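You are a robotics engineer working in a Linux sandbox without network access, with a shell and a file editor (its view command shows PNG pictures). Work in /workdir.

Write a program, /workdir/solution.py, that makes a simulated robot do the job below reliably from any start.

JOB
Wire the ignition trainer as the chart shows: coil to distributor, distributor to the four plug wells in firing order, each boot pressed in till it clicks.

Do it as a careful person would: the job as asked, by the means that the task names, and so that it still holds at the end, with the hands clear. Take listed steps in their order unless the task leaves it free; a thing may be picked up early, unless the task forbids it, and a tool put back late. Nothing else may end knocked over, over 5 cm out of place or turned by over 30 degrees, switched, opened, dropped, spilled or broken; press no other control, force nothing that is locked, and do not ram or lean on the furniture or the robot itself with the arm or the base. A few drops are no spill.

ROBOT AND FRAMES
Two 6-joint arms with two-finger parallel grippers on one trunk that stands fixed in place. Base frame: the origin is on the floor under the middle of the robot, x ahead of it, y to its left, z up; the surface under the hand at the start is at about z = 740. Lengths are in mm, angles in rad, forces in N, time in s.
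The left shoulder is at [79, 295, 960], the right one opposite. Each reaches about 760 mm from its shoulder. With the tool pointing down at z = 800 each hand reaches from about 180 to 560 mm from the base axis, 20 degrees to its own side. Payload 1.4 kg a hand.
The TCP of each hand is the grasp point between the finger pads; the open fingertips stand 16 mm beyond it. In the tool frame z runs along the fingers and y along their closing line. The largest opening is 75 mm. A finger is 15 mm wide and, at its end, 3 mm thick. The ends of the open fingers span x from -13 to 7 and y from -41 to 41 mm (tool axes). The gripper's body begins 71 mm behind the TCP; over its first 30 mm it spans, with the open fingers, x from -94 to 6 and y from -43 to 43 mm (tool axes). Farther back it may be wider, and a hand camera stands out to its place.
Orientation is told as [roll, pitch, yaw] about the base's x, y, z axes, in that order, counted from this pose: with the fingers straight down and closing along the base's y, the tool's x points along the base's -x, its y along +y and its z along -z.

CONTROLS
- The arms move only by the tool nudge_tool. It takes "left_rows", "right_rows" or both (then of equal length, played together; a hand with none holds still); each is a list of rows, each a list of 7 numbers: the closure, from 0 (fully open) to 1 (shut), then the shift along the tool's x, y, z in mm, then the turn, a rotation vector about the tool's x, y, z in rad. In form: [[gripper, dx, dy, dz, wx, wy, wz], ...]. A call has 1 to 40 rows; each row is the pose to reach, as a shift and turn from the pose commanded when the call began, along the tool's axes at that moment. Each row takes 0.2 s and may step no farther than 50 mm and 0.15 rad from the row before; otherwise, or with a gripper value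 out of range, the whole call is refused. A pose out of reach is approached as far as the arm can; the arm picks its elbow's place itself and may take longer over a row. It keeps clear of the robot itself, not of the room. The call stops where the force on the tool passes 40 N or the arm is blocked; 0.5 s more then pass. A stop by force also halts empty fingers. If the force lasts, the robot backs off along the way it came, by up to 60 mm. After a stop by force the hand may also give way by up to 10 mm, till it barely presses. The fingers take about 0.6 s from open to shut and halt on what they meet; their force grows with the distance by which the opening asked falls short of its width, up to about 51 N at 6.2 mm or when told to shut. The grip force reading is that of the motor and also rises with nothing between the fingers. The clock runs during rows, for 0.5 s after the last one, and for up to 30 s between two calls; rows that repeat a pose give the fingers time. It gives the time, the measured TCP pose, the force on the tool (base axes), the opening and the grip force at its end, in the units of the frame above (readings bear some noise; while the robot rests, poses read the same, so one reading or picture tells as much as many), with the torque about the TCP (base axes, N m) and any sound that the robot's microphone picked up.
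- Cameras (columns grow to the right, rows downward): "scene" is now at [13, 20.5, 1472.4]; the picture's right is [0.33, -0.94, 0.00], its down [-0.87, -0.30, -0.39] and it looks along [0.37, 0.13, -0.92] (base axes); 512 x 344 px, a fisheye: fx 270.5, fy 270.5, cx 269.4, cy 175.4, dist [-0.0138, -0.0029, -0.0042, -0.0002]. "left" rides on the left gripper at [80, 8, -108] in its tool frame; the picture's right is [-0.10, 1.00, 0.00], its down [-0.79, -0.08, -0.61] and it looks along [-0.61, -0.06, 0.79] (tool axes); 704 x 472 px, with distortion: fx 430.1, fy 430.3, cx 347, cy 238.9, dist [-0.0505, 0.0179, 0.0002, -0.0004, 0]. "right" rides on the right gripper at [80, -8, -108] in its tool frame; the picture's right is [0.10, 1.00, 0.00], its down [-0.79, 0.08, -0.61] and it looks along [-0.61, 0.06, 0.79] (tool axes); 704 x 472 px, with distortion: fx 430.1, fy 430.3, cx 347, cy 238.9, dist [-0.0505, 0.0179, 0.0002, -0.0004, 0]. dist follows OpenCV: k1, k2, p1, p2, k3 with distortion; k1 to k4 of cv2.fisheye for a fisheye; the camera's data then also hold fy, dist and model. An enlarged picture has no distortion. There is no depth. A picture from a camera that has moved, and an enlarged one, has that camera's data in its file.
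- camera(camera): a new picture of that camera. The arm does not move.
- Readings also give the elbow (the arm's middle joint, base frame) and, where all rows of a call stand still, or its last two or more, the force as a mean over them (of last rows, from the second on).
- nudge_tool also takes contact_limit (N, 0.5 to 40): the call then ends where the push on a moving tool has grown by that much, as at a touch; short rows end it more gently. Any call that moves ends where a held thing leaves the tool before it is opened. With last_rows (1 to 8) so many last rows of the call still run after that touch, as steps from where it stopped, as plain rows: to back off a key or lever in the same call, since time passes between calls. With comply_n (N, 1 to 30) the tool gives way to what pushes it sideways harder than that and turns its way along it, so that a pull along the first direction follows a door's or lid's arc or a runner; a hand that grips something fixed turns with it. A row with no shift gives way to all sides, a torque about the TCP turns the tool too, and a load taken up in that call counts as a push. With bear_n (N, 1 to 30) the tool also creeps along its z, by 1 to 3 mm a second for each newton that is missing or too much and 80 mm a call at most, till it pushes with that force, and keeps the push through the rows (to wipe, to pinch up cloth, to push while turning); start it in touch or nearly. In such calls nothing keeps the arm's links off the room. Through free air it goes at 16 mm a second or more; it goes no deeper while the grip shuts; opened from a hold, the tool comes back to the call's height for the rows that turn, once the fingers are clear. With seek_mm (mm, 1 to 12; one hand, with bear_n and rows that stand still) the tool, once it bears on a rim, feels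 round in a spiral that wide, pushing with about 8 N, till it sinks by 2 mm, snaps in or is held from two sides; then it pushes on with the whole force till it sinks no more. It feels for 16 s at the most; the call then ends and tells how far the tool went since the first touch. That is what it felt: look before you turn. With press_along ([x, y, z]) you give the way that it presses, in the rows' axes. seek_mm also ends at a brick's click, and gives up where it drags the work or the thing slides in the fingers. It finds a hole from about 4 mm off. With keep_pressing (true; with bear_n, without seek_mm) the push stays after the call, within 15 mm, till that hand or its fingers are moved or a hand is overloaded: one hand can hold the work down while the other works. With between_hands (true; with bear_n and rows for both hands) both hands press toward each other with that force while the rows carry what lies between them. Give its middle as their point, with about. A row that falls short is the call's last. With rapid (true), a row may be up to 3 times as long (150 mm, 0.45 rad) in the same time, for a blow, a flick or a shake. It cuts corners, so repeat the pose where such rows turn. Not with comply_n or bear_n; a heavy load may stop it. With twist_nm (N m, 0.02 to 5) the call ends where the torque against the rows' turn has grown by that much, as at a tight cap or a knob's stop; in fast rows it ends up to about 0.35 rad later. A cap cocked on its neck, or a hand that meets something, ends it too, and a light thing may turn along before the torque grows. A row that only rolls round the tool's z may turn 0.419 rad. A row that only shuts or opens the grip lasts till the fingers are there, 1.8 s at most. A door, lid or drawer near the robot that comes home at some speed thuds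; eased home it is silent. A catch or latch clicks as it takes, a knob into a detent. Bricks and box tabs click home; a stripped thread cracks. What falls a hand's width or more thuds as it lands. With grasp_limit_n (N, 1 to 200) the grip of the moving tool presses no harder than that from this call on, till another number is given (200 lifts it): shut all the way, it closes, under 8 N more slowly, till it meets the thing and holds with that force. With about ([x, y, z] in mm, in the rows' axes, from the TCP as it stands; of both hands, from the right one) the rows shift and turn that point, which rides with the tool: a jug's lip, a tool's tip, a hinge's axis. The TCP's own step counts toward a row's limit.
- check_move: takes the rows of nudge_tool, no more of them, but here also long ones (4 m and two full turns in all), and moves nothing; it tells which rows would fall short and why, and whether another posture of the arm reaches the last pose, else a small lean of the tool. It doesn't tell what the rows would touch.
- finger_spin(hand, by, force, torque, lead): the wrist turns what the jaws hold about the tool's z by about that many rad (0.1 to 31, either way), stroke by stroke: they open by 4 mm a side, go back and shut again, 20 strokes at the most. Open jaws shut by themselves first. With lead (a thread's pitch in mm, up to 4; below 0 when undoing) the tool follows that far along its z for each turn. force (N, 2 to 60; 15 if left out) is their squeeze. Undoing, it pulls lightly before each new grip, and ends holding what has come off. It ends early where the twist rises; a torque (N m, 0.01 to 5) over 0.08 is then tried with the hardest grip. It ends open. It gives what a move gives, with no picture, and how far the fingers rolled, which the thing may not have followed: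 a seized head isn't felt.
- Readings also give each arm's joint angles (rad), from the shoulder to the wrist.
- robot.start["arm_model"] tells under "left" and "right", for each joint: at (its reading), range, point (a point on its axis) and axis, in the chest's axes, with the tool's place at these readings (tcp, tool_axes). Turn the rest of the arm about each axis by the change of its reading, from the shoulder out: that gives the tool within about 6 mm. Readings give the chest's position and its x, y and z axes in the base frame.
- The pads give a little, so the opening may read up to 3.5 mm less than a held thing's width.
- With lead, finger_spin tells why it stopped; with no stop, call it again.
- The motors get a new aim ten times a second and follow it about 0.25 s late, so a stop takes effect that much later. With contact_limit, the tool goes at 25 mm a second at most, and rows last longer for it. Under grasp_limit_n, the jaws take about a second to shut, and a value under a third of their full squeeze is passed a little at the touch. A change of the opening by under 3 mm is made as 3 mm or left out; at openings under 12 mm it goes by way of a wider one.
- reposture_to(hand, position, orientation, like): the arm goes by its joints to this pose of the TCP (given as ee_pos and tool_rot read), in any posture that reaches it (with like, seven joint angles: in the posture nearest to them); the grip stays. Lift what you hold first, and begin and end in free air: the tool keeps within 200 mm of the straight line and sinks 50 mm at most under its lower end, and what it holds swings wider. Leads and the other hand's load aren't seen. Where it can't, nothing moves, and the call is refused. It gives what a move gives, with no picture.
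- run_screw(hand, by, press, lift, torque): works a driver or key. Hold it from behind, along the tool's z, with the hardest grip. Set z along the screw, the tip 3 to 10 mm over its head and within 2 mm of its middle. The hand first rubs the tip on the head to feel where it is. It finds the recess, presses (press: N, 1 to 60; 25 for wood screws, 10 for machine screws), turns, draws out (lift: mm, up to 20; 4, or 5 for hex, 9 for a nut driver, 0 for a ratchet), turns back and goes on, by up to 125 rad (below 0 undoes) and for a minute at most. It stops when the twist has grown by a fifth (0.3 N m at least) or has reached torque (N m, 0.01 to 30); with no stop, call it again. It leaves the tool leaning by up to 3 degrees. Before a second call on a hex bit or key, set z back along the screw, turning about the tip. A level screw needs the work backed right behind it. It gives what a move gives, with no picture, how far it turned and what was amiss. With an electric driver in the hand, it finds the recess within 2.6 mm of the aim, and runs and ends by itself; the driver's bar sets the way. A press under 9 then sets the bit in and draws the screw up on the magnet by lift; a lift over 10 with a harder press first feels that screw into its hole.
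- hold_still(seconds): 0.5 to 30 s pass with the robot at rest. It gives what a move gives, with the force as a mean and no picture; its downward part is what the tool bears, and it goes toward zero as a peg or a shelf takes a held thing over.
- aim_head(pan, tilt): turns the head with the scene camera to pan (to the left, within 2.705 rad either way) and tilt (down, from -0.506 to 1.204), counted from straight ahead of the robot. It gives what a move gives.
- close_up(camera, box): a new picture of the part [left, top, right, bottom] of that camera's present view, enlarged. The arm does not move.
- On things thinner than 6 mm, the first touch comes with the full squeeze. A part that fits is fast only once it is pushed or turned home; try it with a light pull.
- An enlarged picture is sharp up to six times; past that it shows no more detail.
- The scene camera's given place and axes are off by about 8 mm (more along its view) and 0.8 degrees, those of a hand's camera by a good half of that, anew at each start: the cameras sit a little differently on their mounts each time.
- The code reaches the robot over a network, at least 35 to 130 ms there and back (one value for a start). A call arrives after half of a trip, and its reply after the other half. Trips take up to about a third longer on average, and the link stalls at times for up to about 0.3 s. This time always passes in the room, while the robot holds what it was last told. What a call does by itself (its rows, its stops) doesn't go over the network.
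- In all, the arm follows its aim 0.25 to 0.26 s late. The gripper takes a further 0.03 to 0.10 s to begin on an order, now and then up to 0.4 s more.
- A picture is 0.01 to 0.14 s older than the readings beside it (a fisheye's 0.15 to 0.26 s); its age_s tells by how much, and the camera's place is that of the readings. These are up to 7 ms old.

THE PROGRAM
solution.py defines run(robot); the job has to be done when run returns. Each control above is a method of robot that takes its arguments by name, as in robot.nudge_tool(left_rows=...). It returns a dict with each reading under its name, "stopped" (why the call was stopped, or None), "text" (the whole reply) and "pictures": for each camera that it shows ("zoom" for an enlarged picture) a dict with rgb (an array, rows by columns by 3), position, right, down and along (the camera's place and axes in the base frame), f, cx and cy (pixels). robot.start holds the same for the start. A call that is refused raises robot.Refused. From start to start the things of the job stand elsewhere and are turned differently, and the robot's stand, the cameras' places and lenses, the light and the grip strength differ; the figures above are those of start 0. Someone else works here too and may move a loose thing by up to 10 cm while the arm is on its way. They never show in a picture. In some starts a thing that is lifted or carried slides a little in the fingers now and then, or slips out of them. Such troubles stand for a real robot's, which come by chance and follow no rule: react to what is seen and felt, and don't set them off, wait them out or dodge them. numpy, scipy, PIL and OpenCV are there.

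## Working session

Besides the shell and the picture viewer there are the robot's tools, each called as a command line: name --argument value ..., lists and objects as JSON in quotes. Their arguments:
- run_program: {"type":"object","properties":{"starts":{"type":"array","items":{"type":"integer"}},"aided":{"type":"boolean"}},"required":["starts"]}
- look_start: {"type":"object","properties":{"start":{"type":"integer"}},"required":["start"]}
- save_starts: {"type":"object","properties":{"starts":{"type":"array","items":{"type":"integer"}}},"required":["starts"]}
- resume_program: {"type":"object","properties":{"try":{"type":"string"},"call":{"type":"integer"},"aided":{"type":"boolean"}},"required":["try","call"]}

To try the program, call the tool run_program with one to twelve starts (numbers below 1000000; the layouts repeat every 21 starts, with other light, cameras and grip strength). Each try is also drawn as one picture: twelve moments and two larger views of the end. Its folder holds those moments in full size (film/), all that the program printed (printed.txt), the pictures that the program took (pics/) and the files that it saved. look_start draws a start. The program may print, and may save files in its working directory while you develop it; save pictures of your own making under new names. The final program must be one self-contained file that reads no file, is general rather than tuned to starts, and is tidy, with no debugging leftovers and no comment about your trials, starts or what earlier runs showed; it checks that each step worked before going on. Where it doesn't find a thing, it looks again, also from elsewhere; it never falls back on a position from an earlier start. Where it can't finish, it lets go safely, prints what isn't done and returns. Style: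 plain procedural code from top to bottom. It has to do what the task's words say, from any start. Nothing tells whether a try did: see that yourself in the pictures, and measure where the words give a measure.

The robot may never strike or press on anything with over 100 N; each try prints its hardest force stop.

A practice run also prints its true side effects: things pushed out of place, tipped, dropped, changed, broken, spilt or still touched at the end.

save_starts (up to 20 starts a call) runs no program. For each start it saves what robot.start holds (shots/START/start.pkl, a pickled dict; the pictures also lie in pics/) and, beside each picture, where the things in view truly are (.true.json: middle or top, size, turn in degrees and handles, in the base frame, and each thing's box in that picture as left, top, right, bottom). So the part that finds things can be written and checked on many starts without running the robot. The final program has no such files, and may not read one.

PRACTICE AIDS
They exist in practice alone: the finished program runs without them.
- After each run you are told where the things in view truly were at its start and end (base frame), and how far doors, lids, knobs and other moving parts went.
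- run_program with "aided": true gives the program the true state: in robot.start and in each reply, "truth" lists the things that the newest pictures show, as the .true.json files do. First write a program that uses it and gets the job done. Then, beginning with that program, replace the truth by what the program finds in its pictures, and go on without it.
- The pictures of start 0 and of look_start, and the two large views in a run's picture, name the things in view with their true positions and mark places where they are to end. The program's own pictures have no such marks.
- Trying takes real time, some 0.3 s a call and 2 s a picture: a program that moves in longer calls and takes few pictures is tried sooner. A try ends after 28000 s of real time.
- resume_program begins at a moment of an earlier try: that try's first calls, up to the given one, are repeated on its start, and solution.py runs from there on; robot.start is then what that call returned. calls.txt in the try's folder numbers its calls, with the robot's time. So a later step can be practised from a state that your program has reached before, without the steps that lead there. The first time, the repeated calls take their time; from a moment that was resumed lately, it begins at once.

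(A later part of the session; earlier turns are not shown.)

```bash
cd /workdir && cat parts/55_look* parts/60_take*
```

```text
# ---------------------------------------------------------------- finding the leads

FLAT_FROM, FLAT_SIZE = np.array([110.0, 400, TABLE + BOOT_RADIUS]), (392, 1100)  # far left corner; rows, columns
COVERED = 0.73  # the share of its light that a cord keeps at most where something lies on it


def flat_view(site, cams):
    """Pictures of the scene camera joined into one that looks straight down, a pixel to the mm."""
    eye, (rows, columns) = cams[0]["position"], FLAT_SIZE
    down, right, f = (FLAT_FROM - to_trainer(site, eye)) * (1, 1, -1)
    view = placed({"f": f, "cx": right, "cy": down}, eye, -site.axes.T[[1, 0, 2]])
    points = at_height(view, np.stack(np.meshgrid(np.arange(columns), np.arange(rows)), -1), FLAT_FROM[2])
    rgb, best = np.zeros((rows, columns, 3), np.float32), np.zeros((rows, columns))
    for cam in cams:
        pixels = project(cam, points)
        inside = np.minimum(pixels, np.subtract(cam["rgb"].shape[1::-1], 1) - pixels).min(-1)
        rgb = np.where((inside > best)[..., None], sample(cam["rgb"].astype(np.float32), pixels), rgb)
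        best = np.maximum(best, inside)
    table = np.median(rgb[200:][best[200:] > 0], 0)
    rgb[best == 0] = table
    cast = np.log(table + 20)
    return tinted(prepared(dict(view, rgb=rgb.astype(np.uint8))), cast - cast.mean())


def resting_places(site, cam, pixels):
    """Where things seen at these pixels are, if they lie on the table or on the trainer."""
    heights = np.arange(860, TABLE + BOOT_RADIUS - 1, -3.0)
    places = at_height(cam, pixels[:, None], heights[:, None])
    lands = gap_to(TRAINER_SOLIDS, to_trainer(site, places - BOOT_RADIUS * UP)) < 0
    lands[:, -1] = True
    return places[np.arange(len(pixels)), lands.argmax(1)]


def cord_ends(cam, colour, reach, step):
    """Pixels of dark rubber that have the cord's colour within reach (px)."""
    near = cv2.dilate(cam[colour], np.ones((2 * reach + 1,) * 2, np.uint8))
    return step * np.argwhere(((near > 0.6) & (cam["rubber"] > 0.6))[::step, ::step])[:, ::-1].astype(float)


def loose_boots(site, view):
    """The boots that lie about, the surest first."""
    found, ways = [], heading(np.linspace(0, 2 * np.pi, 60, endpoint=False))
    for kind, colour in (("short", "blue"), ("short", "red"), ("long", "red")):
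        pixels = cord_ends(view, colour, 8, 2)
        backs = np.repeat(resting_places(site, view, pixels), len(ways), 0)
        axes = np.tile(ways, (len(pixels), 1))
        likely = np.flatnonzero([sample(view[colour], project(view, (back - 10 * ways)[:, None]))[:, 0] > 0.5
                                 for back in backs[::len(ways)]])
        for chunk in np.array_split(likely, 1 + len(likely) // 20000) if len(likely) else ():
            tips = backs[chunk] + BOOTS[kind][2] * axes[chunk]
            merit = boot_merit([view], new_boot(kind, colour, tips, axes[chunk]))
            found += [(m, new_boot(kind, colour, *pose)) for m, *pose in zip(merit, tips, axes[chunk]) if m > 0.25]
    boots, taken = [], np.zeros((1, 1, 3))
    for _, boot in sorted(found, key=lambda entry: -entry[0]):
        if np.mean(size(np.linspace(boot.back, boot.tip, 6) - taken).min(0) < 12) < 0.5:
            boots.append(fit_boot([view], boot, np.array([2, 2, 0.1, 0.01, 0.01, 0.07])))
            taken = np.vstack([taken, np.linspace(boots[-1].back, boots[-1].tip, 12)[:, None]])
    return boots


def trace_cords(view, boots, colour):
    """For each two boots, the best lit way between them along cords of this colour, and under other things.

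    Its dips are the places where it gets dark, as a cord does where something lies on it."""
    from_cord = ndimage.distance_transform_edt(np.maximum(view["red"], view["blue"]) < 0.5)
    ends = project(view, [boot.back - 10 * boot.axis for boot in boots])[:, ::-1]
    ends = np.clip(np.round(ends).astype(int), 1, np.subtract(FLAT_SIZE, 2))
    way = (from_cord < 4) | (from_cord < 28) & (view["rubber"] > 0.5)
    way[tuple(ends.T)], way[[0, -1]], way[:, [0, -1]] = True, False, False
    nodes, index, cords = np.argwhere(way), np.cumsum(way).reshape(way.shape) - 1, {}
    beside = nodes + np.array([(0, 1), (1, 0), (1, 1), (1, -1)])[:, None]
    step, a = np.nonzero(way[beside[..., 0], beside[..., 1]])
    b, ends = index[tuple(beside[step, a].T)], index[tuple(ends.T)]
    glow = view["smooth"][way] @ ((1, -1, 0) if colour == "red" else (-1, 0, 1))
    glow /= np.percentile(np.r_[glow[view[colour][way] > 0.5], 100], 85)
    costs = size(nodes[a] - nodes[b]) * (1 + 4 * np.clip(2 - glow[a] - glow[b], 0, 2))
    graph = coo_matrix((costs, (a, b)), (len(nodes),) * 2)
    before = dijkstra(graph, directed=False, indices=ends, return_predecessors=True)[1]
    for first, second in itertools.permutations(range(len(boots)), 2):
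        path = [ends[first]]
        while before[second, path[-1]] >= 0:
            path.append(before[second, path[-1]])
        if len(path) > 100:
            pixels = ndimage.gaussian_filter1d(nodes[path, ::-1].astype(float), 3, axis=0, mode="nearest")
            shade = glow[path] / ndimage.maximum_filter1d(np.maximum(glow[path], 0.1), 61)
            runs, count = ndimage.label(ndimage.minimum_filter1d(shade[8:-8], 25) < COVERED)
            dips = [8 + np.where(runs == run + 1, shade[8:-8], 1).argmin() for run in range(count)]
            cords[first, second] = SimpleNamespace(pixels=pixels, dips=pixels[dips], shown=np.mean(glow[path] > 0.4),
                                                   length=(size(np.diff(pixels, axis=0)).sum() + 14) / 1.017)
    return cords


def boot_for(socket):
    """The kind and the colour of the boot that belongs in a socket."""
    return "long" if "well" in socket else "short", "blue" if socket in ("coil", "centre") else "red"


def sort_out(site, view, boots, leads):
    """Give each boot its odds of belonging to each of the leads, by the lengths of the cords between.

    Tells how each lead lies: the places along it, and those where it passes under something."""
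    cords, choices = {colour: trace_cords(view, boots, colour) for colour in ("red", "blue")}, []
    for lead in leads:
        (left, colour), (right, _) = (boot_for(socket) for socket in LEADS[lead][1:])
        options = [(0.002 * boot.merit, None, a) for a, boot in enumerate(boots)
                   if boot.colour == colour and boot.kind in (left, right)]
        for (a, b), cord in cords[colour].items():
            if (boots[a].kind, boots[b].kind) == (left, right):
                doubt = 6 + 2 * np.sum(resting_places(site, view, cord.pixels[::10])[:, 2] > 770)
                weight = boots[a].merit * boots[b].merit * cord.shown ** 6 * 0.3 ** len(cord.dips) * 6 / doubt
                options.append((weight / (1 + ((cord.length - LEADS[lead][0]) / doubt) ** 2) ** 1.5, cord, a, b))
        choices.append(sorted(options, key=lambda option: -option[0])[:8] + [(0.0005, None)])
    odds, guesses = np.zeros((len(boots), len(leads))), []
    for choice in itertools.product(*choices):
        used = [k for option in choice for k in option[2:]]
        if len(set(used)) == len(used):
            guesses.append((np.prod([option[0] for option in choice]), choice))
            for column, option in enumerate(choice):
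                odds[list(option[2:]), column] += guesses[-1][0]
    for boot, row in zip(boots, odds / sum(weight for weight, _ in guesses)):
        boot.odds = dict(zip(leads, row))
    lying = {}
    for lead, (_, cord, *ends) in zip(leads, max(guesses, key=lambda guess: guess[0])[1]):
        if ends:
            places, dips = np.linspace(boots[ends[0]].tip, boots[ends[0]].back, 6), np.zeros((0, 3))
            if cord:
                along = resting_places(site, view, np.vstack([cord.dips, cord.pixels[::10]]))
                dips, along = np.split(along, [len(cord.dips)])
                places = np.vstack([places, along, np.linspace(boots[ends[1]].back, boots[ends[1]].tip, 6)])
            lying[lead] = SimpleNamespace(places=places, dips=dips)
    return lying


def times_under(lying, lead, other):
    """At how many places a lead goes under something where the other lead passes."""
    if lead == other or lead not in lying:
        return 0
    return np.sum(size(lying[other].places - lying[lead].dips[:, None]).min(1) < 18)


def crossings(a, b):
    """How often two lines of places cross, as seen from above."""
    def straddled(p, q):
        return np.diff(np.cross(np.diff(p, axis=0)[:, None], q - p[:-1, None])[..., 2] > 0, axis=1)

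    return np.sum(straddled(a, b) & straddled(b, a).T)


def uppermost(lying, lead):
    """The top one of the leads that lie on this one, or itself; and with it the lead that it may be twisted with."""
    pile = [lead]
    while above := [other for other in lying if other not in pile and times_under(lying, pile[-1], other)]:
        pile.append(min(above, key=lambda other: len(lying[other].dips)))
    top = pile[-1]
    for other in lying.keys() - {top} if top in lying else ():
        count, below = crossings(lying[top].places, lying[other].places), times_under(lying, other, top)
        if count and (below and times_under(lying, top, other) or count % 2 == 0 and below < 2):
            return [top, other]
    return [top]


def survey(job):
    """A flat view of the table with the hands out of the way, and the loose boots in it."""
    for hand in SIDE:
        park(job, hand)
    scene_picture(job)
    view = flat_view(job.site, [scene_picture(job, to_world(job.site, (-130, y, 745)), 62)
                                for y in (230, -10, -250, -500)])
    seated = project(view, [mouth_of(job, socket) + up * UP for socket in job.seated for up in (10, 30, 50)] or [-UP])
    boots = [boot for boot in loose_boots(job.site, view)
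             if boot.merit > 0.3 and size(seated - project(view, boot.back)).min() > 22]
    job.lying = sort_out(job.site, view, boots, leads_left(job)) if boots else {}
    log("survey", [f"{b.kind[0]}{b.merit:.1f}:{max(b.odds,key=b.odds.get)[-1]}{max(b.odds.values()):.1f}" for b in boots], {lead[-1]: len(way.dips) for lead, way in job.lying.items() if len(way.dips)}, keep=view)
    return view, boots


# ---------------------------------------------------------------- taking a boot

# The angle between the fingers and a boot. Its tip then is in the hand camera's view, and its cord
# passes the fingers' slides.
GRIP_SLANT, HANGING_SLANT = 1.07, 1.17
GRIP_BACK = {"short": 30.0, "long": 39.0, "cord": 110.0}  # from the tip to where the fingers hold
GRIP_DEPTH = 9.0  # of the boot's axis beyond the TCP
STAND_OFF = 65.0


def grip_pose(boot, approach, slant, by_cord=False):
    """The tool's pose on a boot or its cord, for one or many directions (square to the boot) from which it comes.

    With a slant below zero the hand is turned round, its camera on the side of the cord."""
    z = np.cos(slant) * boot.axis + abs(np.sin(slant)) * approach
    x = np.sin(slant) * boot.axis - np.sign(slant) * np.cos(slant) * approach
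    back, depth = (GRIP_BACK["cord"], 4.0) if by_cord else (GRIP_BACK[boot.kind], GRIP_DEPTH)
    return boot.tip - back * boot.axis - depth * z, np.stack([x, np.cross(z, x), z], -1)


def in_fingers(boot, p, R):
    """The boot in the frame of a tool that shuts on it at this pose."""
    return new_boot(boot.kind, boot.colour, (boot.tip - p) @ R * (1, 0, 1), unit(boot.axis @ R * (1, 0, 1)))


def plan_grip(job, hand, boot, liked, slants):
    """The cost, approach and slant of the best way to take a boot, near the approach that is liked."""
    swings, plans = np.linspace(-np.pi, np.pi, 36, endpoint=False), []
    approaches = about(boot.axis, swings) @ across(liked, boot.axis)
    for slant in slants:
        p, R = grip_pose(boot, approaches, slant)
        q, room = reach(job, hand, p - np.array([0, 0.5, 1])[:, None, None] * STAND_OFF * R[..., 2], R[None])
        table, other = room_around(job, hand, q, 31)
        cords = room_around(job, hand, q, 31, wide=True)[1].min(0)
        room, table, other = room.min(0), table.min(0), other.min(0)
        costs = (np.abs(swings) + 2 * abs(slant - slants[0]) + 8 * np.clip(0.15 - room, 0, 1)
                 + 0.4 * np.clip(1 - table, 0, 99) + 0.1 * np.clip(15 - other, 0, 99)
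                 + 0.05 * np.clip(5 - cords, 0, 99))
        costs[(room < 0.03) | (table < -5) | (other < 0)] = np.inf
        plans.append((costs.min(), approaches[costs.argmin()], slant))
    return min(plans, key=lambda plan: plan[0])


def boot_picture(job, hand):
    return tinted(hand_camera(hand, hand_picture(job, hand), job.arms[hand].errors))


def close_on(job, hand, boot, approach, slant, deeper=0.0, by_cord=False):
    """Go in from the stand-off and shut the fingers on the boot, or on the cord behind it."""
    p, R = grip_pose(boot, across(approach, boot.axis), slant, by_cord)
    least, most = (2, 9) if by_cord else (7.5, 19)
    settle(job, hand, p - 26 * R[:, 2], R, 1.5, 2)
    glide(job, hand, p + deeper * R[:, 2], R, 5, free=False)
    at, axes = tool_pose(job, hand)
    log("at grip", (at - p) @ R, turn_of(R.T @ axes))
    set_fingers(job, hand, 0)
    log("opening", opening_of(job, hand), job.reply[hand + "_finger_force"])
    if not least < opening_of(job, hand) < most:
        set_fingers(job, hand, opening_of(job, hand) + 30)
        glide(job, hand, p - STAND_OFF * R[:, 2], R)
        raise Trouble(f"the {hand} hand has missed a boot")
    arm = job.arms[hand]
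    arm.held, arm.least_opening, arm.failures = in_fingers(boot, at, axes), least, 0


def measure_held(job, hand, pictures, afresh):
    """Measure how the boot lies in the hand: afresh, or where it can have moved by little."""
    arm = job.arms[hand]
    cams = [placed(picture, *mount(hand, arm.errors)) for picture in pictures]
    spread = np.array([6, 1.5, 7, 0.15, 0.05, 0.08] if afresh else [1.5, 0.7, 1.5, 0.05, 0.03, 0.02])
    held = fit_held(cams, arm.held, np.clip(1 - opening_of(job, hand) / 16, 0, 1), spread)
    log("held", hand, held.merit, held.tip, np.degrees(np.arctan2(held.axis[0], held.axis[2])), held.axis[1], held.narrowed, opening_of(job, hand), keep=(cams[0], held) if afresh else None)
    if held.merit < 0.4:
        raise Trouble(f"the boot is not seen in the {hand} hand")
    arm.held = held


def held_pictures(job, hand, whole):
    """An enlarged picture of the held boot's tip, after a whole one if that is asked for."""
    held = job.arms[hand].held
    return [hand_picture(job, hand, around) for around in [None] * whole + [held.tip + (16 - BOOTS[held.kind][0]) * held.axis]]


def without_boot(job, hand, picture):
    held, cam = job.arms[hand].held, placed(picture, *mount(hand, job.arms[hand].errors))
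    nose, radius, length = BOOTS[held.kind]
    parts = [np.vstack([arc(held.tip - back * held.axis, r, ANY, RING, Y, np.cross(held.axis, Y))[:, 0] for back in ends])
             for r, ends in ((radius, (0, nose)), (BOOT_RADIUS, (nose, length)))]
    return dict(picture, hidden=picture["hidden"] | blotted(cam, parts, 7))


def well_held(job, hand):
    """Measure the held boot, and tell whether it lies in the fingers so that it can be plugged in."""
    try:
        measure_held(job, hand, held_pictures(job, hand, True), afresh=True)
    except Trouble:
        return False
    held = job.arms[hand].held
    grip = held.tip[0] / held.axis[0]
    depth, behind = held.tip[2] - grip * held.axis[2], grip - GRIP_BACK[held.kind]
    log("grip", hand, depth, behind)
    return -12 < depth < 19 and -8 < behind < 15 and 0.8 < np.arccos(held.axis[2]) < 1.3


def take_lying(job, hand, boot, approach, slant):
    p, R = grip_pose(boot, approach, slant)
    set_fingers(job, hand, 31)
    travel(job, hand, p - STAND_OFF * R[:, 2], R)
    cam = boot_picture(job, hand)
    seen = fit_boot([cam], boot, np.array([6, 6, 4, 0.07, 0.07, 0.08]))
    log("lying", hand, seen.merit, seen.tip - boot.tip, seen.axis, boot.axis, keep=(cam, seen))
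    if seen.merit < 0.4:
        raise Trouble("a boot is no longer where it was")
    close_on(job, hand, seen, approach, slant)
    at, axes = tool_pose(job, hand)
    glide(job, hand, at + 50 * UP, axes)


# ---------------------------------------------------------------- holding a lead up

HOIST_PITCH = 0.45  # by which the held boot points down
# How the free boot hangs then. For a cord's length: how far its back is beside and below the held
# boot's back, and how it leans.
HANGING = np.array([(240, 190, 127, 0.5), (280, 187, 186, 0.3), (370, 175, 286, 0.12), (490, 155, 419, 0.03),
                    (590, 140, 520, 0.0)])


def held_boot(job, hand):
    """The boot that a hand holds, in the world."""
    (p, R), held = tool_pose(job, hand), job.arms[hand].held
    return new_boot(held.kind, held.colour, p + R @ held.tip, R @ held.axis)


def holding_axes(held, axis, approach):
    """The tool's axes at which the held boot has this axis, the fingers coming along approach."""
    inward = across(UP, held.axis)
    return (np.stack(np.broadcast_arrays(axis, approach, np.cross(axis, approach)), -1)
            @ np.array([held.axis, inward, np.cross(held.axis, inward)]))


def plan_hoist(job, hand, place, side):
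    """The best way to hold the lead so that the back of its free boot hangs at the place, the hand to this side.

    Gives the cost, the tool's pose and that boot's axis."""
    arm, swings, plans = job.arms[hand], np.arange(-2.4, 2.5, 0.15), []
    aside, below, lean = (np.interp(LEADS[arm.lead][0], HANGING[:, 0], column) for column in HANGING.T[1:])
    for bearing in np.arange(0.3, 2.6, 0.2):
        outward = heading(side * bearing)
        axis = np.cos(HOIST_PITCH) * outward - np.sin(HOIST_PITCH) * UP
        R = holding_axes(arm.held, axis, about(axis, swings) @ across(-UP, axis))
        p = place + aside * outward + below * UP - R @ arm.held.back
        q, room = reach(job, hand, p, R)
        costs = (2 * abs(bearing - 1.45) + 0.3 * np.abs(swings) + 6 * np.clip(0.25 - room, 0, 9) + 20 * (room < 0.04)
                 + 0.03 * np.clip(40 - np.minimum(*room_around(job, hand, q, wide=True)), 0, 999))
        plans.append((costs.min(), p[costs.argmin()], R[costs.argmin()], -np.sin(lean) * outward - np.cos(lean) * UP))
    return min(plans, key=lambda plan: plan[0])


def hoist(job, hand, places, side):
    """Hold the lead up with its free boot at the first of the places that suits the arm. Gives that boot's axis."""
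    plans = [plan_hoist(job, hand, np.array(place), side) for place in places]
    _, p, R, axis = plans[np.argmin([plan[0] + 0.6 * rank for rank, plan in enumerate(plans)])]
    log("hoist", _, p, axis, R[:, 2], reach(job, hand, p, R)[1])
    haul(job, hand, p, R, 24)
    return axis


def spot_boot(cam, expected, spread):
    """The boot in a hand picture that is most like the expected one, within about spread (mm) of it."""
    depth, dice = (expected.back - cam["position"]) @ cam["along"], np.random.default_rng(0)
    pixels = cord_ends(cam, expected.colour, int(9 * cam["f"] / depth), 3)
    pixels = pixels[size(pixels - project(cam, expected.back)) < 1.2 * spread * cam["f"] / depth]
    if not len(pixels):
        return None
    sights = ray(cam, pixels[dice.integers(len(pixels), size=30000)])
    ranges = size(expected.back - cam["position"]) + spread * dice.uniform(-1, 1, (len(sights), 1))
    axes = unit(expected.axis + 0.25 * dice.standard_normal(sights.shape))
    tips = cam["position"] + ranges * sights + BOOTS[expected.kind][2] * axes
    best = boot_merit([cam], new_boot(expected.kind, expected.colour, tips, axes)).argmax()
    sideways = across(axes[best], sights[best])
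    axis = unit(sideways + sights[best] * (expected.axis @ sights[best]) / size(np.cross(expected.axis, sights[best])))
    boot = fit_boot([cam], new_boot(expected.kind, expected.colour, tips[best], axis), np.r_[[8.0] * 3, [0.1] * 3])
    log("spot", boot.merit, boot.back - expected.back, boot.axis, keep=(cam, boot))
    return boot if boot.merit > 0.45 else None


def look_at(job, hand, point, azimuth, distance):
    """Bring the hand to where its camera sees the point from the side, from near this azimuth."""
    options = [(abs(swing) + abs(tilt - 0.95), tool_axes(azimuth + swing, tilt))
               for swing in np.arange(-0.6, 0.61, 0.15) for tilt in (0.5, 0.75, 0.95)]
    costs, R = (np.array(part) for part in zip(*options))
    p = point - R @ (mount(hand, job.arms[hand].errors)[0] + distance * unit([-0.45, 0, 0.89]))
    q, room = reach(job, hand, p, R)
    costs += 10 * np.clip(0.12 - room, 0, 9) + 0.05 * np.clip(30 - np.minimum(*room_around(job, hand, q)), 0, 999)
    travel(job, hand, p[costs.argmin()], R[costs.argmin()])


def take_hanging(job, hand, boot, by_cord=False):
    """Take a boot that hangs in the air, coming along the table's edge with nothing dark behind it."""
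    cost, approach, slant = plan_grip(job, hand, boot, heading(-1.6 * SIDE[hand]), (HANGING_SLANT,))
    if not np.isfinite(cost):
        raise Trouble("a hanging boot is out of reach")
    p, R = grip_pose(boot, approach, slant)
    travel(job, hand, p - STAND_OFF * R[:, 2], R)
    sightings = []
    for _ in range(12):
        seen = spot_boot(boot_picture(job, hand), boot, 45)
        if not seen:
            raise Trouble("a hanging boot was lost from view")
        sightings.append(seen)
        tips = np.array([each.tip for each in sightings[-3:]])
        swing = size(tips - tips.mean(0)).max()
        log("hanging", swing, job.reply["time"])
        if swing < 2.5 and len(sightings) == 3:
            break
        if swing >= 2.5:
            sightings = []
        job.reply = ask(job, job.robot.hold_still, seconds=0.5 if sightings else min(1 + swing, 12))
    else:
        raise Trouble("a hanging boot does not come to rest")
    boot = new_boot(boot.kind, boot.colour, tips.mean(0), unit(sum(each.axis for each in sightings)))
    log("final", boot.back, boot.axis)
    close_on(job, hand, boot, approach, slant + 0.1 * by_cord, -3, by_cord)


def let_go(job, hand, distance=STAND_OFF, opening=30):
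    job.arms[hand].held = None
    set_fingers(job, hand, opening)
    p, R = tool_pose(job, hand)
    glide(job, hand, p - distance * R[:, 2], R)


RUN_IN = 70.0  # by which a lead is dragged straight as it is laid down


def owner_of(lead, boot, hand):
    """The hand that is to plug in a boot of this lead; this hand, if either will do."""
    return hand if boot.kind == boot_for(sockets_of(lead)[hand])[0] else OTHER[hand]


def plan_laying(job, hand, held, lead):
    """The best way to lay a lead out straight in front of the trainer, clear of those that are wired before it.

    Gives the cost, the tool's pose as it lets go, and the direction from there to the free end."""
    length, owner, order = LEADS[lead][0], owner_of(lead, held, hand), leads_left(job)
    s = SIDE[owner]
    x, y, angle = np.array(list(itertools.product(range(-210, -100, 15), range(-570, 340, 30),
                                                  np.linspace(-0.24, 0.24, 9)))).T
    backs = to_world(job.site, np.c_[x, y, 0 * x + TABLE + BOOT_RADIUS + 5])
    angle = angle + job.site.yaw + s * np.pi / 2
    lines = backs[:, None] - heading(angle)[:, None] * np.linspace(-60, length + 60 + RUN_IN, 24)[:, None]
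    outside = np.maximum(np.abs(to_trainer(job.site, lines)[..., :2] - (-150, -125)) - (45, 505), 0)
    costs = (0.15 * size(outside).max(1) + np.abs(lines[:, 12, 1]) / 300 + np.abs(x + 150) * length / 25000
             + 0.03 * np.clip(-390 - s * lines[:, -1, 1], 0, 999))
    for other, way in job.lying.items():
        if other != lead and other in order:
            weight = 12 if other == order[0] else 4 if order.index(other) < order.index(lead) else 1.5
            costs += weight * np.clip((38 - cKDTree(way.places).query(lines)[0].min(1)) / 22, 0, 1)
    k, bend, swing = np.array(list(itertools.product(range(len(x)), np.arange(0, 1.7, 0.4), (-0.4, 0, 0.4)))).T
    k = k.astype(int)
    axes = heading(angle[k] + s * bend)
    boots = new_boot(held.kind, held.colour, backs[k] + BOOTS[held.kind][2] * axes, axes)
    R = holding_axes(held, axes, np.sin(swing)[:, None] * np.cross(UP, axes) - np.cos(swing)[:, None] * UP)
    p = boots.tip - R @ held.tip
    (q, room), (_, grip_room) = reach(job, hand, p, R), reach(job, owner, *grip_pose(boots, -UP, GRIP_SLANT))
    costs = (costs[k] + 5 * bend + 2 * np.abs(swing) + 30 * np.clip(0.2 - np.minimum(room, grip_room), 0, 9)
             + 30 * (room < 0.06) + 0.15 * np.clip(-215 - to_trainer(job.site, boots.tip)[:, 0], 0, 999))
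    best = np.argsort(costs)[:300]
    table, other = room_around(job, hand, q[best], 30)
    costs = costs[best] + 0.2 * np.clip(15 - other, 0, 99) + 0.4 * np.clip(-table, 0, 99)
    best = best[costs.argmin()]
    return costs.min(), p[best], R[best], -heading(angle[k[best]])


def lay_down(job, hand):
    """Let the held lead's free end down on the table, drag it straight and let go of it."""
    held, lead = job.arms[hand].held, job.arms[hand].lead
    s = SIDE[owner_of(lead, held, hand)]
    _, p, R, way = plan_laying(job, hand, held, lead)
    x, y, _z = p + R @ held.back + (LEADS[lead][0] + RUN_IN) * way
    log("lay", _, to_trainer(job.site, p + R @ held.back), way, R @ held.axis, R[:, 2])
    hoist(job, hand, [(x, s * (max(s * y, -330) + nearer), 820) for nearer in (0, 30, 90, 160, 240)], s)
    at, axes = tool_pose(job, hand)
    haul(job, hand, at - 50 * UP, axes, 16)
    haul(job, hand, p + 25 * UP, R, 16)
    glide(job, hand, p, R, 10, free=False)
    let_go(job, hand)
    job.lying[lead] = SimpleNamespace(places=p + np.arange(-40, LEADS[lead][0] + 80, 10)[:, None] * way)
```

```bash
cd /workdir && cat parts/70_plug* parts/80_job*
```

```text
# ---------------------------------------------------------------- plugging in

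# For each socket, in the trainer's frame: the azimuth at which the hand fits between the other
# boots, and the place (x, y from the socket) from which it comes in.
WAYS_IN = {"coil": (-0.7, 0, 0), "centre": (0.8, 0, 0),
           "tower 1": (-0.45, -23, 11), "well 1": (0.9, -16, -20),
           "tower 3": (-0.5, -35, 19), "well 3": (0.7, -31, -26),
           "tower 4": (-0.72, -71, 63), "well 4": (0.5, -35, -19),
           "tower 2": (0.95, -100, -68), "well 2": (0.6, -58, -40)}
LOOKS_FARTHER = {"short": 0.0, "long": 2.3}  # than it is, a held boot's tip to the hand camera


def mouth_of(job, socket):
    return to_world(job.site, SOCKETS[socket])


def way_into(job, socket):
    return heading(WAYS_IN[socket][0] + job.site.yaw)


def entry_of(job, socket, near=0.0):
    """From the socket to the place from which it is come at, or to one at least so near to the robot."""
    x, y = WAYS_IN[socket][1:]
    return job.site.axes @ (min(x - near / 5, -near), y, 0)


def plug_pose(job, hand, socket, up, shift=0.0, lean=0.0):
    """The tool's pose with the held boot upright and its tip so far above the socket, after a shift.

    With a lean, the boot's back is tipped toward the hand."""
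    held, way = job.arms[hand].held, way_into(job, socket)
    R = turn(lean * np.cross(way, UP)) @ holding_axes(held, -UP, way)
    return mouth_of(job, socket) + up * UP + shift - R @ held.tip, R


def ready_pose(job, hand, socket):
    """The tool's pose with the held boot upright in front of the trainer, ready for its socket."""
    if hand == "left" and socket == LEADS[PASSED_ON][1]:
        R = holding_axes(job.arms[hand].held, -UP, heading(-1.1))
        return to_world(job.site, (-140, -100, 835)) - R @ job.arms[hand].held.tip, R
    return plug_pose(job, hand, socket, 55, entry_of(job, socket, 110))


def carry(job, poses):
    """Take the hands, with a lead, to these poses together."""
    if not follow(job, {hand: [reach(job, hand, *pose)[0]] for hand, pose in poses.items()}, 20, ease=4):
        raise Trouble("the arms were stopped while carrying a lead")


def sight(job, hand, doubt=0.0):
    """Measure the hand against the trainer, and the held boot in the hand while the socket cannot hide its tip.

    With a doubt (mm) about the hand's place, both are measured afresh. Tells whether the socket was made out."""
    arm, mouth, afresh = job.arms[hand], mouth_of(job, job.arms[hand].socket), doubt > 0
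    arm.cov[10:13, 10:13] += doubt ** 2 * np.eye(3)
    pictures = held_pictures(job, hand, afresh)
    if afresh or held_boot(job, hand).tip[2] > mouth[2] + 2.5:
        measure_held(job, hand, pictures, afresh)
    pictures = [without_boot(job, hand, picture) for picture in pictures]
    cam, errors, cov, fit = learn_from(hand, pictures, lambda eye: trainer_outline(job.site, eye, job.seated, arm.socket),
                                       arm.errors, arm.cov, 4 if afresh else 1)
    before = held_boot(job, hand).tip
    if fit > 0.4:
        if afresh:
            arm.errors, arm.cov = errors, cov
        place, axes = mount(hand, arm.errors)
        tip = cam["position"] + axes @ (arm.held.tip - place) @ camera_axes(cam)
        arm.errors[10:13] += tip - held_boot(job, hand).tip
    edges = trainer_outline(job.site, cam["position"], job.seated, arm.socket)
    own = support([(placed(pictures[-1], cam["position"], camera_axes(cam)), edges[size(edges[:, 0] - mouth) < 22])], 2)
    log("trainer", fit, own, held_boot(job, hand).tip - before, keep=(placed(pictures[-1], cam["position"], camera_axes(cam)), edges, held_boot(job, hand)))
    return fit > 0.4 and own > 0.45


def tip_slopes(job, hand):
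    """How the held boot's tip moves with each joint."""
    p, R, points, axes = chain(hand, posture(job, hand))
    return np.cross(axes, p + R @ job.arms[hand].held.tip - points)


def turn_joints(job, hand, turns, spot):
    """Turn some joints by a little, while the aims of the others stay as they are.

    As long as the held boot's tip is clear above the spot, their slack is followed."""
    arm, before = job.arms[hand], readings(job, hand)
    count = int(np.abs(turns).max() / 0.012) + 1
    rows = before + arm.slack[:, 0] + np.minimum(np.arange(1, count + 4) / count, 1)[:, None] * turns
    rows[:-1] += arm.slack[:, 1] * np.sign(turns)
    rows = np.where(np.abs(turns) < 0.0016, arm.aim, rows)
    if send(job, {hand: rows}) and held_boot(job, hand).tip[2] > spot[2] + 0.7:
        learn_slack(arm, before, rows, readings(job, hand))


def turns_to(job, hand, goal):
    """The turns of the shoulder and the wrist that bring the held boot's tip to a goal nearby."""
    turns, joints = np.zeros(6), [1, 3, 4]
    turns[joints] = np.linalg.solve(tip_slopes(job, hand)[joints].T, goal - held_boot(job, hand).tip)
    return turns


def move_tip(job, hand, spot, up):
    """With the shoulder alone, bring the held boot's tip to a height over the spot."""
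    rise = spot[2] + up - held_boot(job, hand).tip[2]
    turn_joints(job, hand, np.eye(6)[1] * rise / tip_slopes(job, hand)[1, 2], spot)


def aim_tip(job, hand, spot):
    """Turn the wrist till the shoulder alone can lower the tip onto the spot. Tells by how much it was off."""
    misses = []
    for _ in range(5):
        turns = turns_to(job, hand, spot) * (0, 0, 0, 1, 1, 0)
        shift = turns @ tip_slopes(job, hand)
        misses.append(size(shift))
        if held_boot(job, hand).tip[2] + min(shift[2], 0) < spot[2] + 2:
            move_tip(job, hand, spot, 5 - min(shift[2], 0))
        elif misses[-1] > 0.7:
            turn_joints(job, hand, turns, spot)
        else:
            break
    log("aim", np.array(misses))
    return misses[0]


def find_bore(job, hand, socket, spot):
    """Lower the held boot's tip at the spot, step by step where cords drag on the hand. Tells if it sank in."""
    aim_tip(job, hand, spot)
    for _ in range(2):
        sight(job, hand); where(job, hand, socket, "low")
        if aim_tip(job, hand, spot) < 1.5:
            break
    move_tip(job, hand, spot, -7)
    pushes = 1
    for _ in range(14):
        sight(job, hand); where(job, hand, socket, "down")
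        miss = held_boot(job, hand).tip - spot
        if miss[2] < -0.6:
            return size(miss[:2]) < 6
        pushes = pushes + 1 if size(miss[:2]) < 1.1 + 0.15 * miss[2] else 0
        if pushes > 2 and miss[2] < 0.7:
            break
        down = 0.5 if not pushes else 5 if miss[2] > 0.7 else 5 * pushes
        turn_joints(job, hand, turns_to(job, hand, spot + (miss[2] - down) * UP), spot)
    return False


def wind_up(job, hand, socket, up, force, shift=0.0, lean=0.0):
    """Aim the upright boot at a height over its socket's mouth, and for a moment wind the joints
    up so that they push it straight down with this force (or pull it, below zero)."""
    arm = job.arms[hand]
    q = reach(job, hand, *plug_pose(job, hand, socket, up, shift, lean))[0]
    rest = q - misreading(hand, q - misreading(hand, q, arm.errors), arm.errors) + arm.slack[:, 0]
    wound = rest - force * tip_slopes(job, hand)[:, 2] / 1000 / JOINT_STIFFNESS
    rise = np.linspace(arm.aim, wound, 2 + int(abs(force) / 1.5))[1:]
    fall = np.linspace(wound, rest, 3 + int(rows_between(hand, wound, rest, 32)))
    send(job, {hand: np.vstack([rise, wound, fall])})


def press_home(job, hand, socket, shift):
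    """Press the boot whose tip is in the bore till it clicks: harder, and then tipped a little, if it sticks."""
    job.heard.discard("snap")
    for force, lean in ((20, 0), (26, 0), (26, 0.07), (26, -0.07)):
        wind_up(job, hand, socket, -BOOTS[job.arms[hand].held.kind][0], force, shift, lean); where(job, hand, socket, f"F{force}")
        if "snap" in job.heard:
            return True
        miss = held_boot(job, hand).tip - mouth_of(job, socket)
        if size(miss[:2]) > 10 or force > 20 and miss[2] > -4:
            break
        if miss[2] < -4:
            shift = miss * (1, 1, 0)
    return False


def pull_out(job, hand, socket):
    """Draw the held boot out of its socket."""
    for force in (4, 10, 16, 22, 28):
        wind_up(job, hand, socket, 8, -force)
        log("pulled", force, held_boot(job, hand).tip - mouth_of(job, socket))
        if held_boot(job, hand).tip[2] > mouth_of(job, socket)[2]:
            job.seated.discard(socket)
            job.heard.discard("pop")
            return
    raise Trouble(f"the boot does not come out of {socket}")


def plug(job, hand, socket):
    """Find the socket's bore with the held boot's tip, and press the boot in till it clicks."""
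    mouth, way = mouth_of(job, socket), way_into(job, socket)
    bias = LOOKS_FARTHER[job.arms[hand].held.kind]
    carry(job, {hand: plug_pose(job, hand, socket, 28, entry_of(job, socket))})
    job.arms[hand].socket = socket
    glide(job, hand, *plug_pose(job, hand, socket, 26))
    if settle(job, hand, *plug_pose(job, hand, socket, 20), 5, 3) > 10:
        raise Trouble(f"the {hand} hand is held back from {socket}")
    sight(job, hand, 4); where(job, hand, socket, "above")
    for attempt, beyond in enumerate(bias + np.array([0, 0, -1.2, 1.2, -2.4, 2.4])):
        for up, doubt in ((9, 1.5 + attempt), (13, 4)):
            glide(job, hand, *plug_pose(job, hand, socket, up, (2 + bias) * way), 10)
            done = sight(job, hand, doubt); where(job, hand, socket, "hover")
            if done:
                break
        settle(job, hand, *plug_pose(job, hand, socket, 6, (1.5 + beyond) * way), 2, 2)
        if not find_bore(job, hand, socket, mouth + beyond * way):
            move_tip(job, hand, mouth, 7)
        elif press_home(job, hand, socket, beyond * way):
            job.seated.add(socket)
            return
        else:
            pull_out(job, hand, socket)
    job.arms[hand].failures += 1
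    raise Trouble(f"a boot does not go into {socket}")


def check_sockets(job):
    """Look whether the boots still stand in their sockets, as far as the arms do not hide them."""
    eye = scene_picture(job)["position"]
    balls = np.vstack([arm_balls(job, hand, posture(job, hand))[0] for hand in SIDE])
    job.heard.discard("pop")
    for socket in sorted(job.seated):
        mouth = mouth_of(job, socket)
        if size(np.cross(balls - mouth, unit(eye - mouth))).min() > 60:
            cam, side = scene_picture(job, mouth), unit(np.cross(UP, mouth - eye))
            body = np.array([[mouth + up * UP + aside * side for up in range(2, 23, 4)] for aside in range(-6, 7, 3)])
            r, g, b = np.moveaxis(sample(cam["tones"], project(cam, body)), -1, 0)
            rubber = (np.abs(r - g) < 0.3) & (np.max([r, g, b], 0) < np.percentile(cam["tones"].max(2), 65) - 0.35)
            log("socket", socket, np.mean(rubber | (r - g > 1) | (b - r > 0.5)))
            if np.mean(rubber | (r - g > 1) | (b - r > 0.5)) < 0.45:
                print(f"The boot has come out of {socket}.")
                job.seated.discard(socket)


def withdraw(job, hand):
    """Take the hand back from the socket at which it is, the way that it came."""
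    arm = job.arms[hand]
    socket, arm.socket = arm.socket, None
    if socket and arm.held:
        glide(job, hand, *plug_pose(job, hand, socket, 28))
        glide(job, hand, *plug_pose(job, hand, socket, 28, entry_of(job, socket)))
    elif socket:
        (p, R), entry = tool_pose(job, hand), entry_of(job, socket, 30)
        for share in (0.33, 0.66, 1):
            done = glide(job, hand, p + share * entry, R, free=False)
            log("back", done, tool_pose(job, hand)[0] - p - share * entry, job.reply[hand + "_contact_force"])
    arm.errors, arm.cov = (part.copy() for part in arm.calibration)


# ---------------------------------------------------------------- the job

def sockets_of(lead):
    return dict(zip(SIDE, LEADS[lead][1:]))


def leads_left(job):
    return [lead for lead in LEADS if not job.seated.issuperset(LEADS[lead][1:])]


def clutter(view, boot):
    """How much lies over a boot or where the fingers come down beside it, from 0 to about 1."""
    def share(names, alongs, asides):
        along, aside = np.array(list(itertools.product(alongs, asides)), float).T[:, :, None]
        pixels = project(view, grip + along * boot.axis + aside * unit(np.cross(UP, boot.axis)))
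        return np.max([sample(view[name], pixels[None]) for name in names], 0).mean()

    grip = boot.tip - GRIP_BACK[boot.kind] * boot.axis
    return (2 * share(("red", "blue", "rubber"), np.arange(-16, 13, 2), (-20, -17, -14, 14, 17, 20))
            + 2 * share(("red", "blue"), np.arange(-10, 26, 2), (-6, 0, 6)))


def pick_up(job, lead, view, boots, to_wire):
    """Take from the table the end of the lead that is surest and lies freest, to wire it or to move it.

    Where no grip will do for wiring, it is taken so that it can be laid down for a better one.
    Gives the hand and the boot."""
    options, fit_slants = [], (GRIP_SLANT, GRIP_SLANT + 0.1, GRIP_SLANT - 0.07)
    for boot, hand, slants in itertools.product([boot for boot in boots if boot.odds[lead] > 0.15],
                                                [hand for hand in SIDE if not job.arms[hand].held],
                                                (fit_slants, (np.pi / 2,), (-np.pi / 2, -1.3, -1.1))):
        cost, *grip = plan_grip(job, hand, boot, -UP, slants)
        if np.isfinite(cost):
            sound = (to_wire and owner_of(lead, boot, hand) == hand and slants is fit_slants
                     and (lead, hand) != (PASSED_ON, "left"))
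            if not sound:
                cost += 7 + (slants[0] < 0) + plan_laying(job, hand, in_fingers(boot, *grip_pose(boot, *grip)), lead)[0]
            if lead in job.lying and len(job.lying[lead].dips):
                cost -= size(boot.tip - job.lying[lead].dips).min() / 60
            # A grip on the table is the truer one, and the towers leave less room than the wells.
            cost += (6 * clutter(view, boot) - 10 * np.log(boot.odds[lead]) - 4 * np.log(boot.merit) + (hand == "right")
                     + 3 * sum(size(place - boot.tip) < 12 for place in job.tried))
            log("option", hand, boot.kind, boot.tip, grip[1], cost, boot.odds[lead], boot.merit, clutter(view, boot))
            options.append((cost, hand, boot, grip, sound))
    if not options:
        look_anew(job)
        raise Trouble(f"no end of {lead} was found within reach")
    _, hand, boot, grip, sound = min(options, key=lambda option: option[0])
    job.arms[hand].lead, job.arms[hand].sound = lead, sound
    job.tried.append(boot.tip)
    take_lying(job, hand, boot, *grip)
    job.lying.pop(lead, None)
    return hand, boot


def take_first_end(job, lead):
    """Pick the lead up, unless another, which lies on it or near its sockets, has to be laid aside first.

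    Of two leads that are twisted together, each hand takes one, at opposite ends."""
    view, boots = survey(job)
    mouths = np.array([mouth_of(job, socket) for socket in LEADS[lead][1:]])
    blocking = [other for other, way in job.lying.items()
                if np.any((way.places[:, 2] > 770) & (size(way.places - mouths[:, None]) < 90))]
    top, *twisted = uppermost(job.lying, (blocking + [lead])[0]) if job.laid < MOST_LAID else [lead]
    hand, first = pick_up(job, top, view, boots, top == lead)
    for other in twisted:
        ends = [boot for boot in boots if boot.odds[other] * first.odds[top] > 0.8 and size(boot.tip - first.tip) > 300]
        try:
            if ends:
                pick_up(job, other, view, ends, other == lead)
        except Trouble:
            job.laid += 1
            let_go(job, hand)
            raise


def lay_aside(job, hand):
    """Lay down the lead in this hand; if the other hand holds a second one, first draw the two apart."""
    job.laid += 1
    if job.arms[OTHER[hand]].held:
        for each in (OTHER[hand], hand):
            hoist(job, each, [(job.site.origin[0] - 170, SIDE[each] * y, 880) for y in (400, 340, 280)], SIDE[each])
    else:
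        park(job, OTHER[hand])
    lay_down(job, hand)


def take_other_end(job, lead, holder):
    """Hold the lead up by one end, and take the end that hangs down with the free hand."""
    hand, place = OTHER[holder], np.array([0.5 * job.site.origin[0] + 85, 0, 870])
    set_fingers(job, hand, 65)
    park(job, hand)
    axis = hoist(job, holder, [place], SIDE[holder])
    if not well_held(job, holder):
        job.arms[holder].sound = False
        raise Trouble(f"the {holder} hand holds its boot badly")
    look_at(job, hand, place + 25 * axis, SIDE[holder] * 1.65, 260)
    kind, colour = boot_for(sockets_of(lead)[hand])
    for wait in (5, 3, 3):
        job.reply = ask(job, job.robot.hold_still, seconds=wait)
        boot = spot_boot(boot_picture(job, hand), new_boot(kind, colour, place + BOOTS[kind][2] * axis, axis), 80)
        if boot and abs(boot.back[2] - place[2]) < 50:
            break
    else:
        alike = [other for other in leads_left(job) if boot_for(LEADS[other][1])[1] == colour]
        job.arms[holder].lead, job.arms[holder].sound = max(alike, key=LEADS.get), False
        raise Trouble(f"no boot hangs where the free end of {lead} should")
    job.arms[hand].lead, job.arms[hand].sound = lead, True
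    take_hanging(job, hand, boot, by_cord=lead == PASSED_ON)
    if lead != PASSED_ON and not well_held(job, hand):
        let_go(job, hand)
        raise Trouble(f"the {hand} hand has taken its boot badly")


def pass_on(job):
    """Let the right hand take the boot that the left one holds by its cord."""
    set_fingers(job, "right", 45)
    carry(job, {"left": ready_pose(job, "left", LEADS[PASSED_ON][1])})
    take_hanging(job, "right", held_boot(job, "left"))
    log(keep=scene_picture(job, mouth_of(job, "well 1") + 60 * UP, 110))
    if opening_of(job, "right") > 11.8 or not well_held(job, "right"):
        let_go(job, "right")
        raise Trouble("the right hand has taken the boot badly from the left one")
    let_go(job, "left")
    park(job, "left")


def wire(job, sockets):
    """Bring the held ends before their sockets, plug in the first of them and let go of it."""
    poses = {hand: ready_pose(job, hand, socket) for hand, socket in sockets.items()}
    carry(job, poses)
    hand, socket = next(iter(sockets.items()))
    if job.arms[hand].failures > 1 or not well_held(job, hand):
        carry(job, {holder: (p - 40 * X - 50 * UP, R) for holder, (p, R) in poses.items()})
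        let_go(job, hand)
        raise Trouble(f"the {hand} hand has to take its boot anew")
    checkpoint(job, "front" + socket.replace(" ", ""))
    plug(job, hand, socket)
    job.laid = 0
    log(keep=scene_picture(job, mouth_of(job, "well 1") + 60 * UP, 110))
    let_go(job, hand, 40, 23)
    withdraw(job, hand)


def unplug(job, lead, socket):
    """Take a seated boot out again, to lift the lead whose other end has been lost."""
    hand = "left" if socket == LEADS[lead][1] and lead != PASSED_ON else "right"
    (kind, colour), way = boot_for(socket), way_into(job, socket)
    boot = new_boot(kind, colour, mouth_of(job, socket) - BOOTS[kind][0] * UP, -UP)
    p, R = grip_pose(boot, way, HANGING_SLANT)
    park(job, OTHER[hand])
    set_fingers(job, hand, 26)
    travel(job, hand, p - 40 * R[:, 2] + entry_of(job, socket, 30), R)
    job.arms[hand].socket = socket
    glide(job, hand, p - 40 * R[:, 2], R)
    close_on(job, hand, boot, way, HANGING_SLANT)
    job.arms[hand].lead, job.arms[hand].sound = lead, socket == sockets_of(lead)[hand]
    try:
        pull_out(job, hand, socket)
    except Trouble:
        let_go(job, hand, 40, 23)
        raise


def advance(job):
    """Take the next step, by what the hands hold and what is plugged in."""
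    holders = [hand for hand in SIDE if job.arms[hand].held]
    lead = ([job.arms[hand].lead for hand in holders if job.arms[hand].sound] + leads_left(job))[0]
    sockets = sockets_of(lead)
    empty = [socket for socket in (sockets["right"], sockets["left"]) if socket not in job.seated]
    aside = [hand for hand in holders if not job.arms[hand].sound]
    log("STEP", lead, holders, job.reply["time"])
    if not holders and len(empty) == 2:
        checkpoint(job, "begin" + lead[-1] + str(_N[0]))
        take_first_end(job, lead)
    elif not holders:
        unplug(job, lead, *job.seated.intersection(sockets.values()))
    elif aside:
        lay_aside(job, max(aside, key=lambda hand: job.arms[hand].lead != lead))
    elif len(holders) < len(empty):
        take_other_end(job, lead, holders[0])
    elif len(holders) == 2 and len(empty) == 2:
        wire(job, dict(zip(("right", "left"), empty)))
    elif lead == PASSED_ON and "left" in holders:
        pass_on(job)
    else:
        wire(job, {holders[0]: empty[0]})


def prepare(job):
    """Find the trainer, and calibrate the arms on it."""
    for hand in SIDE:
        park(job, hand)
    look_anew(job)
    for hand in SIDE:
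        if not job.arms[hand].calibration:
            calibrate(job, hand)
            park(job, hand)
    checkpoint(job, "cal")


def next_step(job):
    """Prepare, or else go on with the wiring; after the last boot, look at them all."""
    if not all(arm.calibration for arm in job.arms.values()):
        prepare(job)
    for hand in SIDE:
        withdraw(job, hand)
    if "pop" in job.heard:
        check_sockets(job)
    advance(job)
    if not leads_left(job):
        clear_hands(job)
        check_sockets(job)


def attempt(job, step, *arguments):
    """Take a step and tell whether it has worked. A fit to a picture that degenerates raises a ValueError."""
    try:
        step(job, *arguments)
    except (Trouble, ValueError, job.robot.Refused) as trouble:
        print(f"Setback: {trouble}.")
        log("TROUBLE", trouble, keep=scene_picture(job))
        if isinstance(trouble, ValueError): log(__import__("traceback").format_exc()[-900:])
        return False
    return True


def put_down(job, hand):
    """Bring what the hand holds to the table, unless the other hand holds it too."""
    arm, other = job.arms[hand], job.arms[OTHER[hand]]
    withdraw(job, hand)
    if job.seated.intersection(LEADS[arm.lead][1:]):
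        p, R = tool_pose(job, hand)
        travel(job, hand, np.array([job.site.origin[0] - 170, p[1], TABLE + 70]), R)
    elif not (other.held and other.lead == arm.lead):
        lay_down(job, hand)


def clear_hands(job):
    """Empty the hands, the lower one first, and take them out of the way."""
    for hand in sorted(SIDE, key=lambda hand: tool_pose(job, hand)[0][2]):
        for step in (put_down, let_go):
            if job.arms[hand].held:
                attempt(job, step, hand)
        if job.arms[hand].socket:
            attempt(job, withdraw, hand)
        attempt(job, park, hand)


def do_job(job):
    setbacks = dict.fromkeys(LEADS, 0)
    while leads_left(job) and max(setbacks.values()) <= PATIENCE:
        lead = leads_left(job)[0]
        setbacks[lead] += not attempt(job, next_step)
    clear_hands(job)
    if job.site: log("END", job.reply["time"], job.heard, keep=[scene_picture(job, to_world(job.site, (0, y, 840))) for y in (30, -160, -350)])
    print(f"Not done: {', '.join(leads_left(job))}." if leads_left(job) else "All five leads are plugged in.")
```

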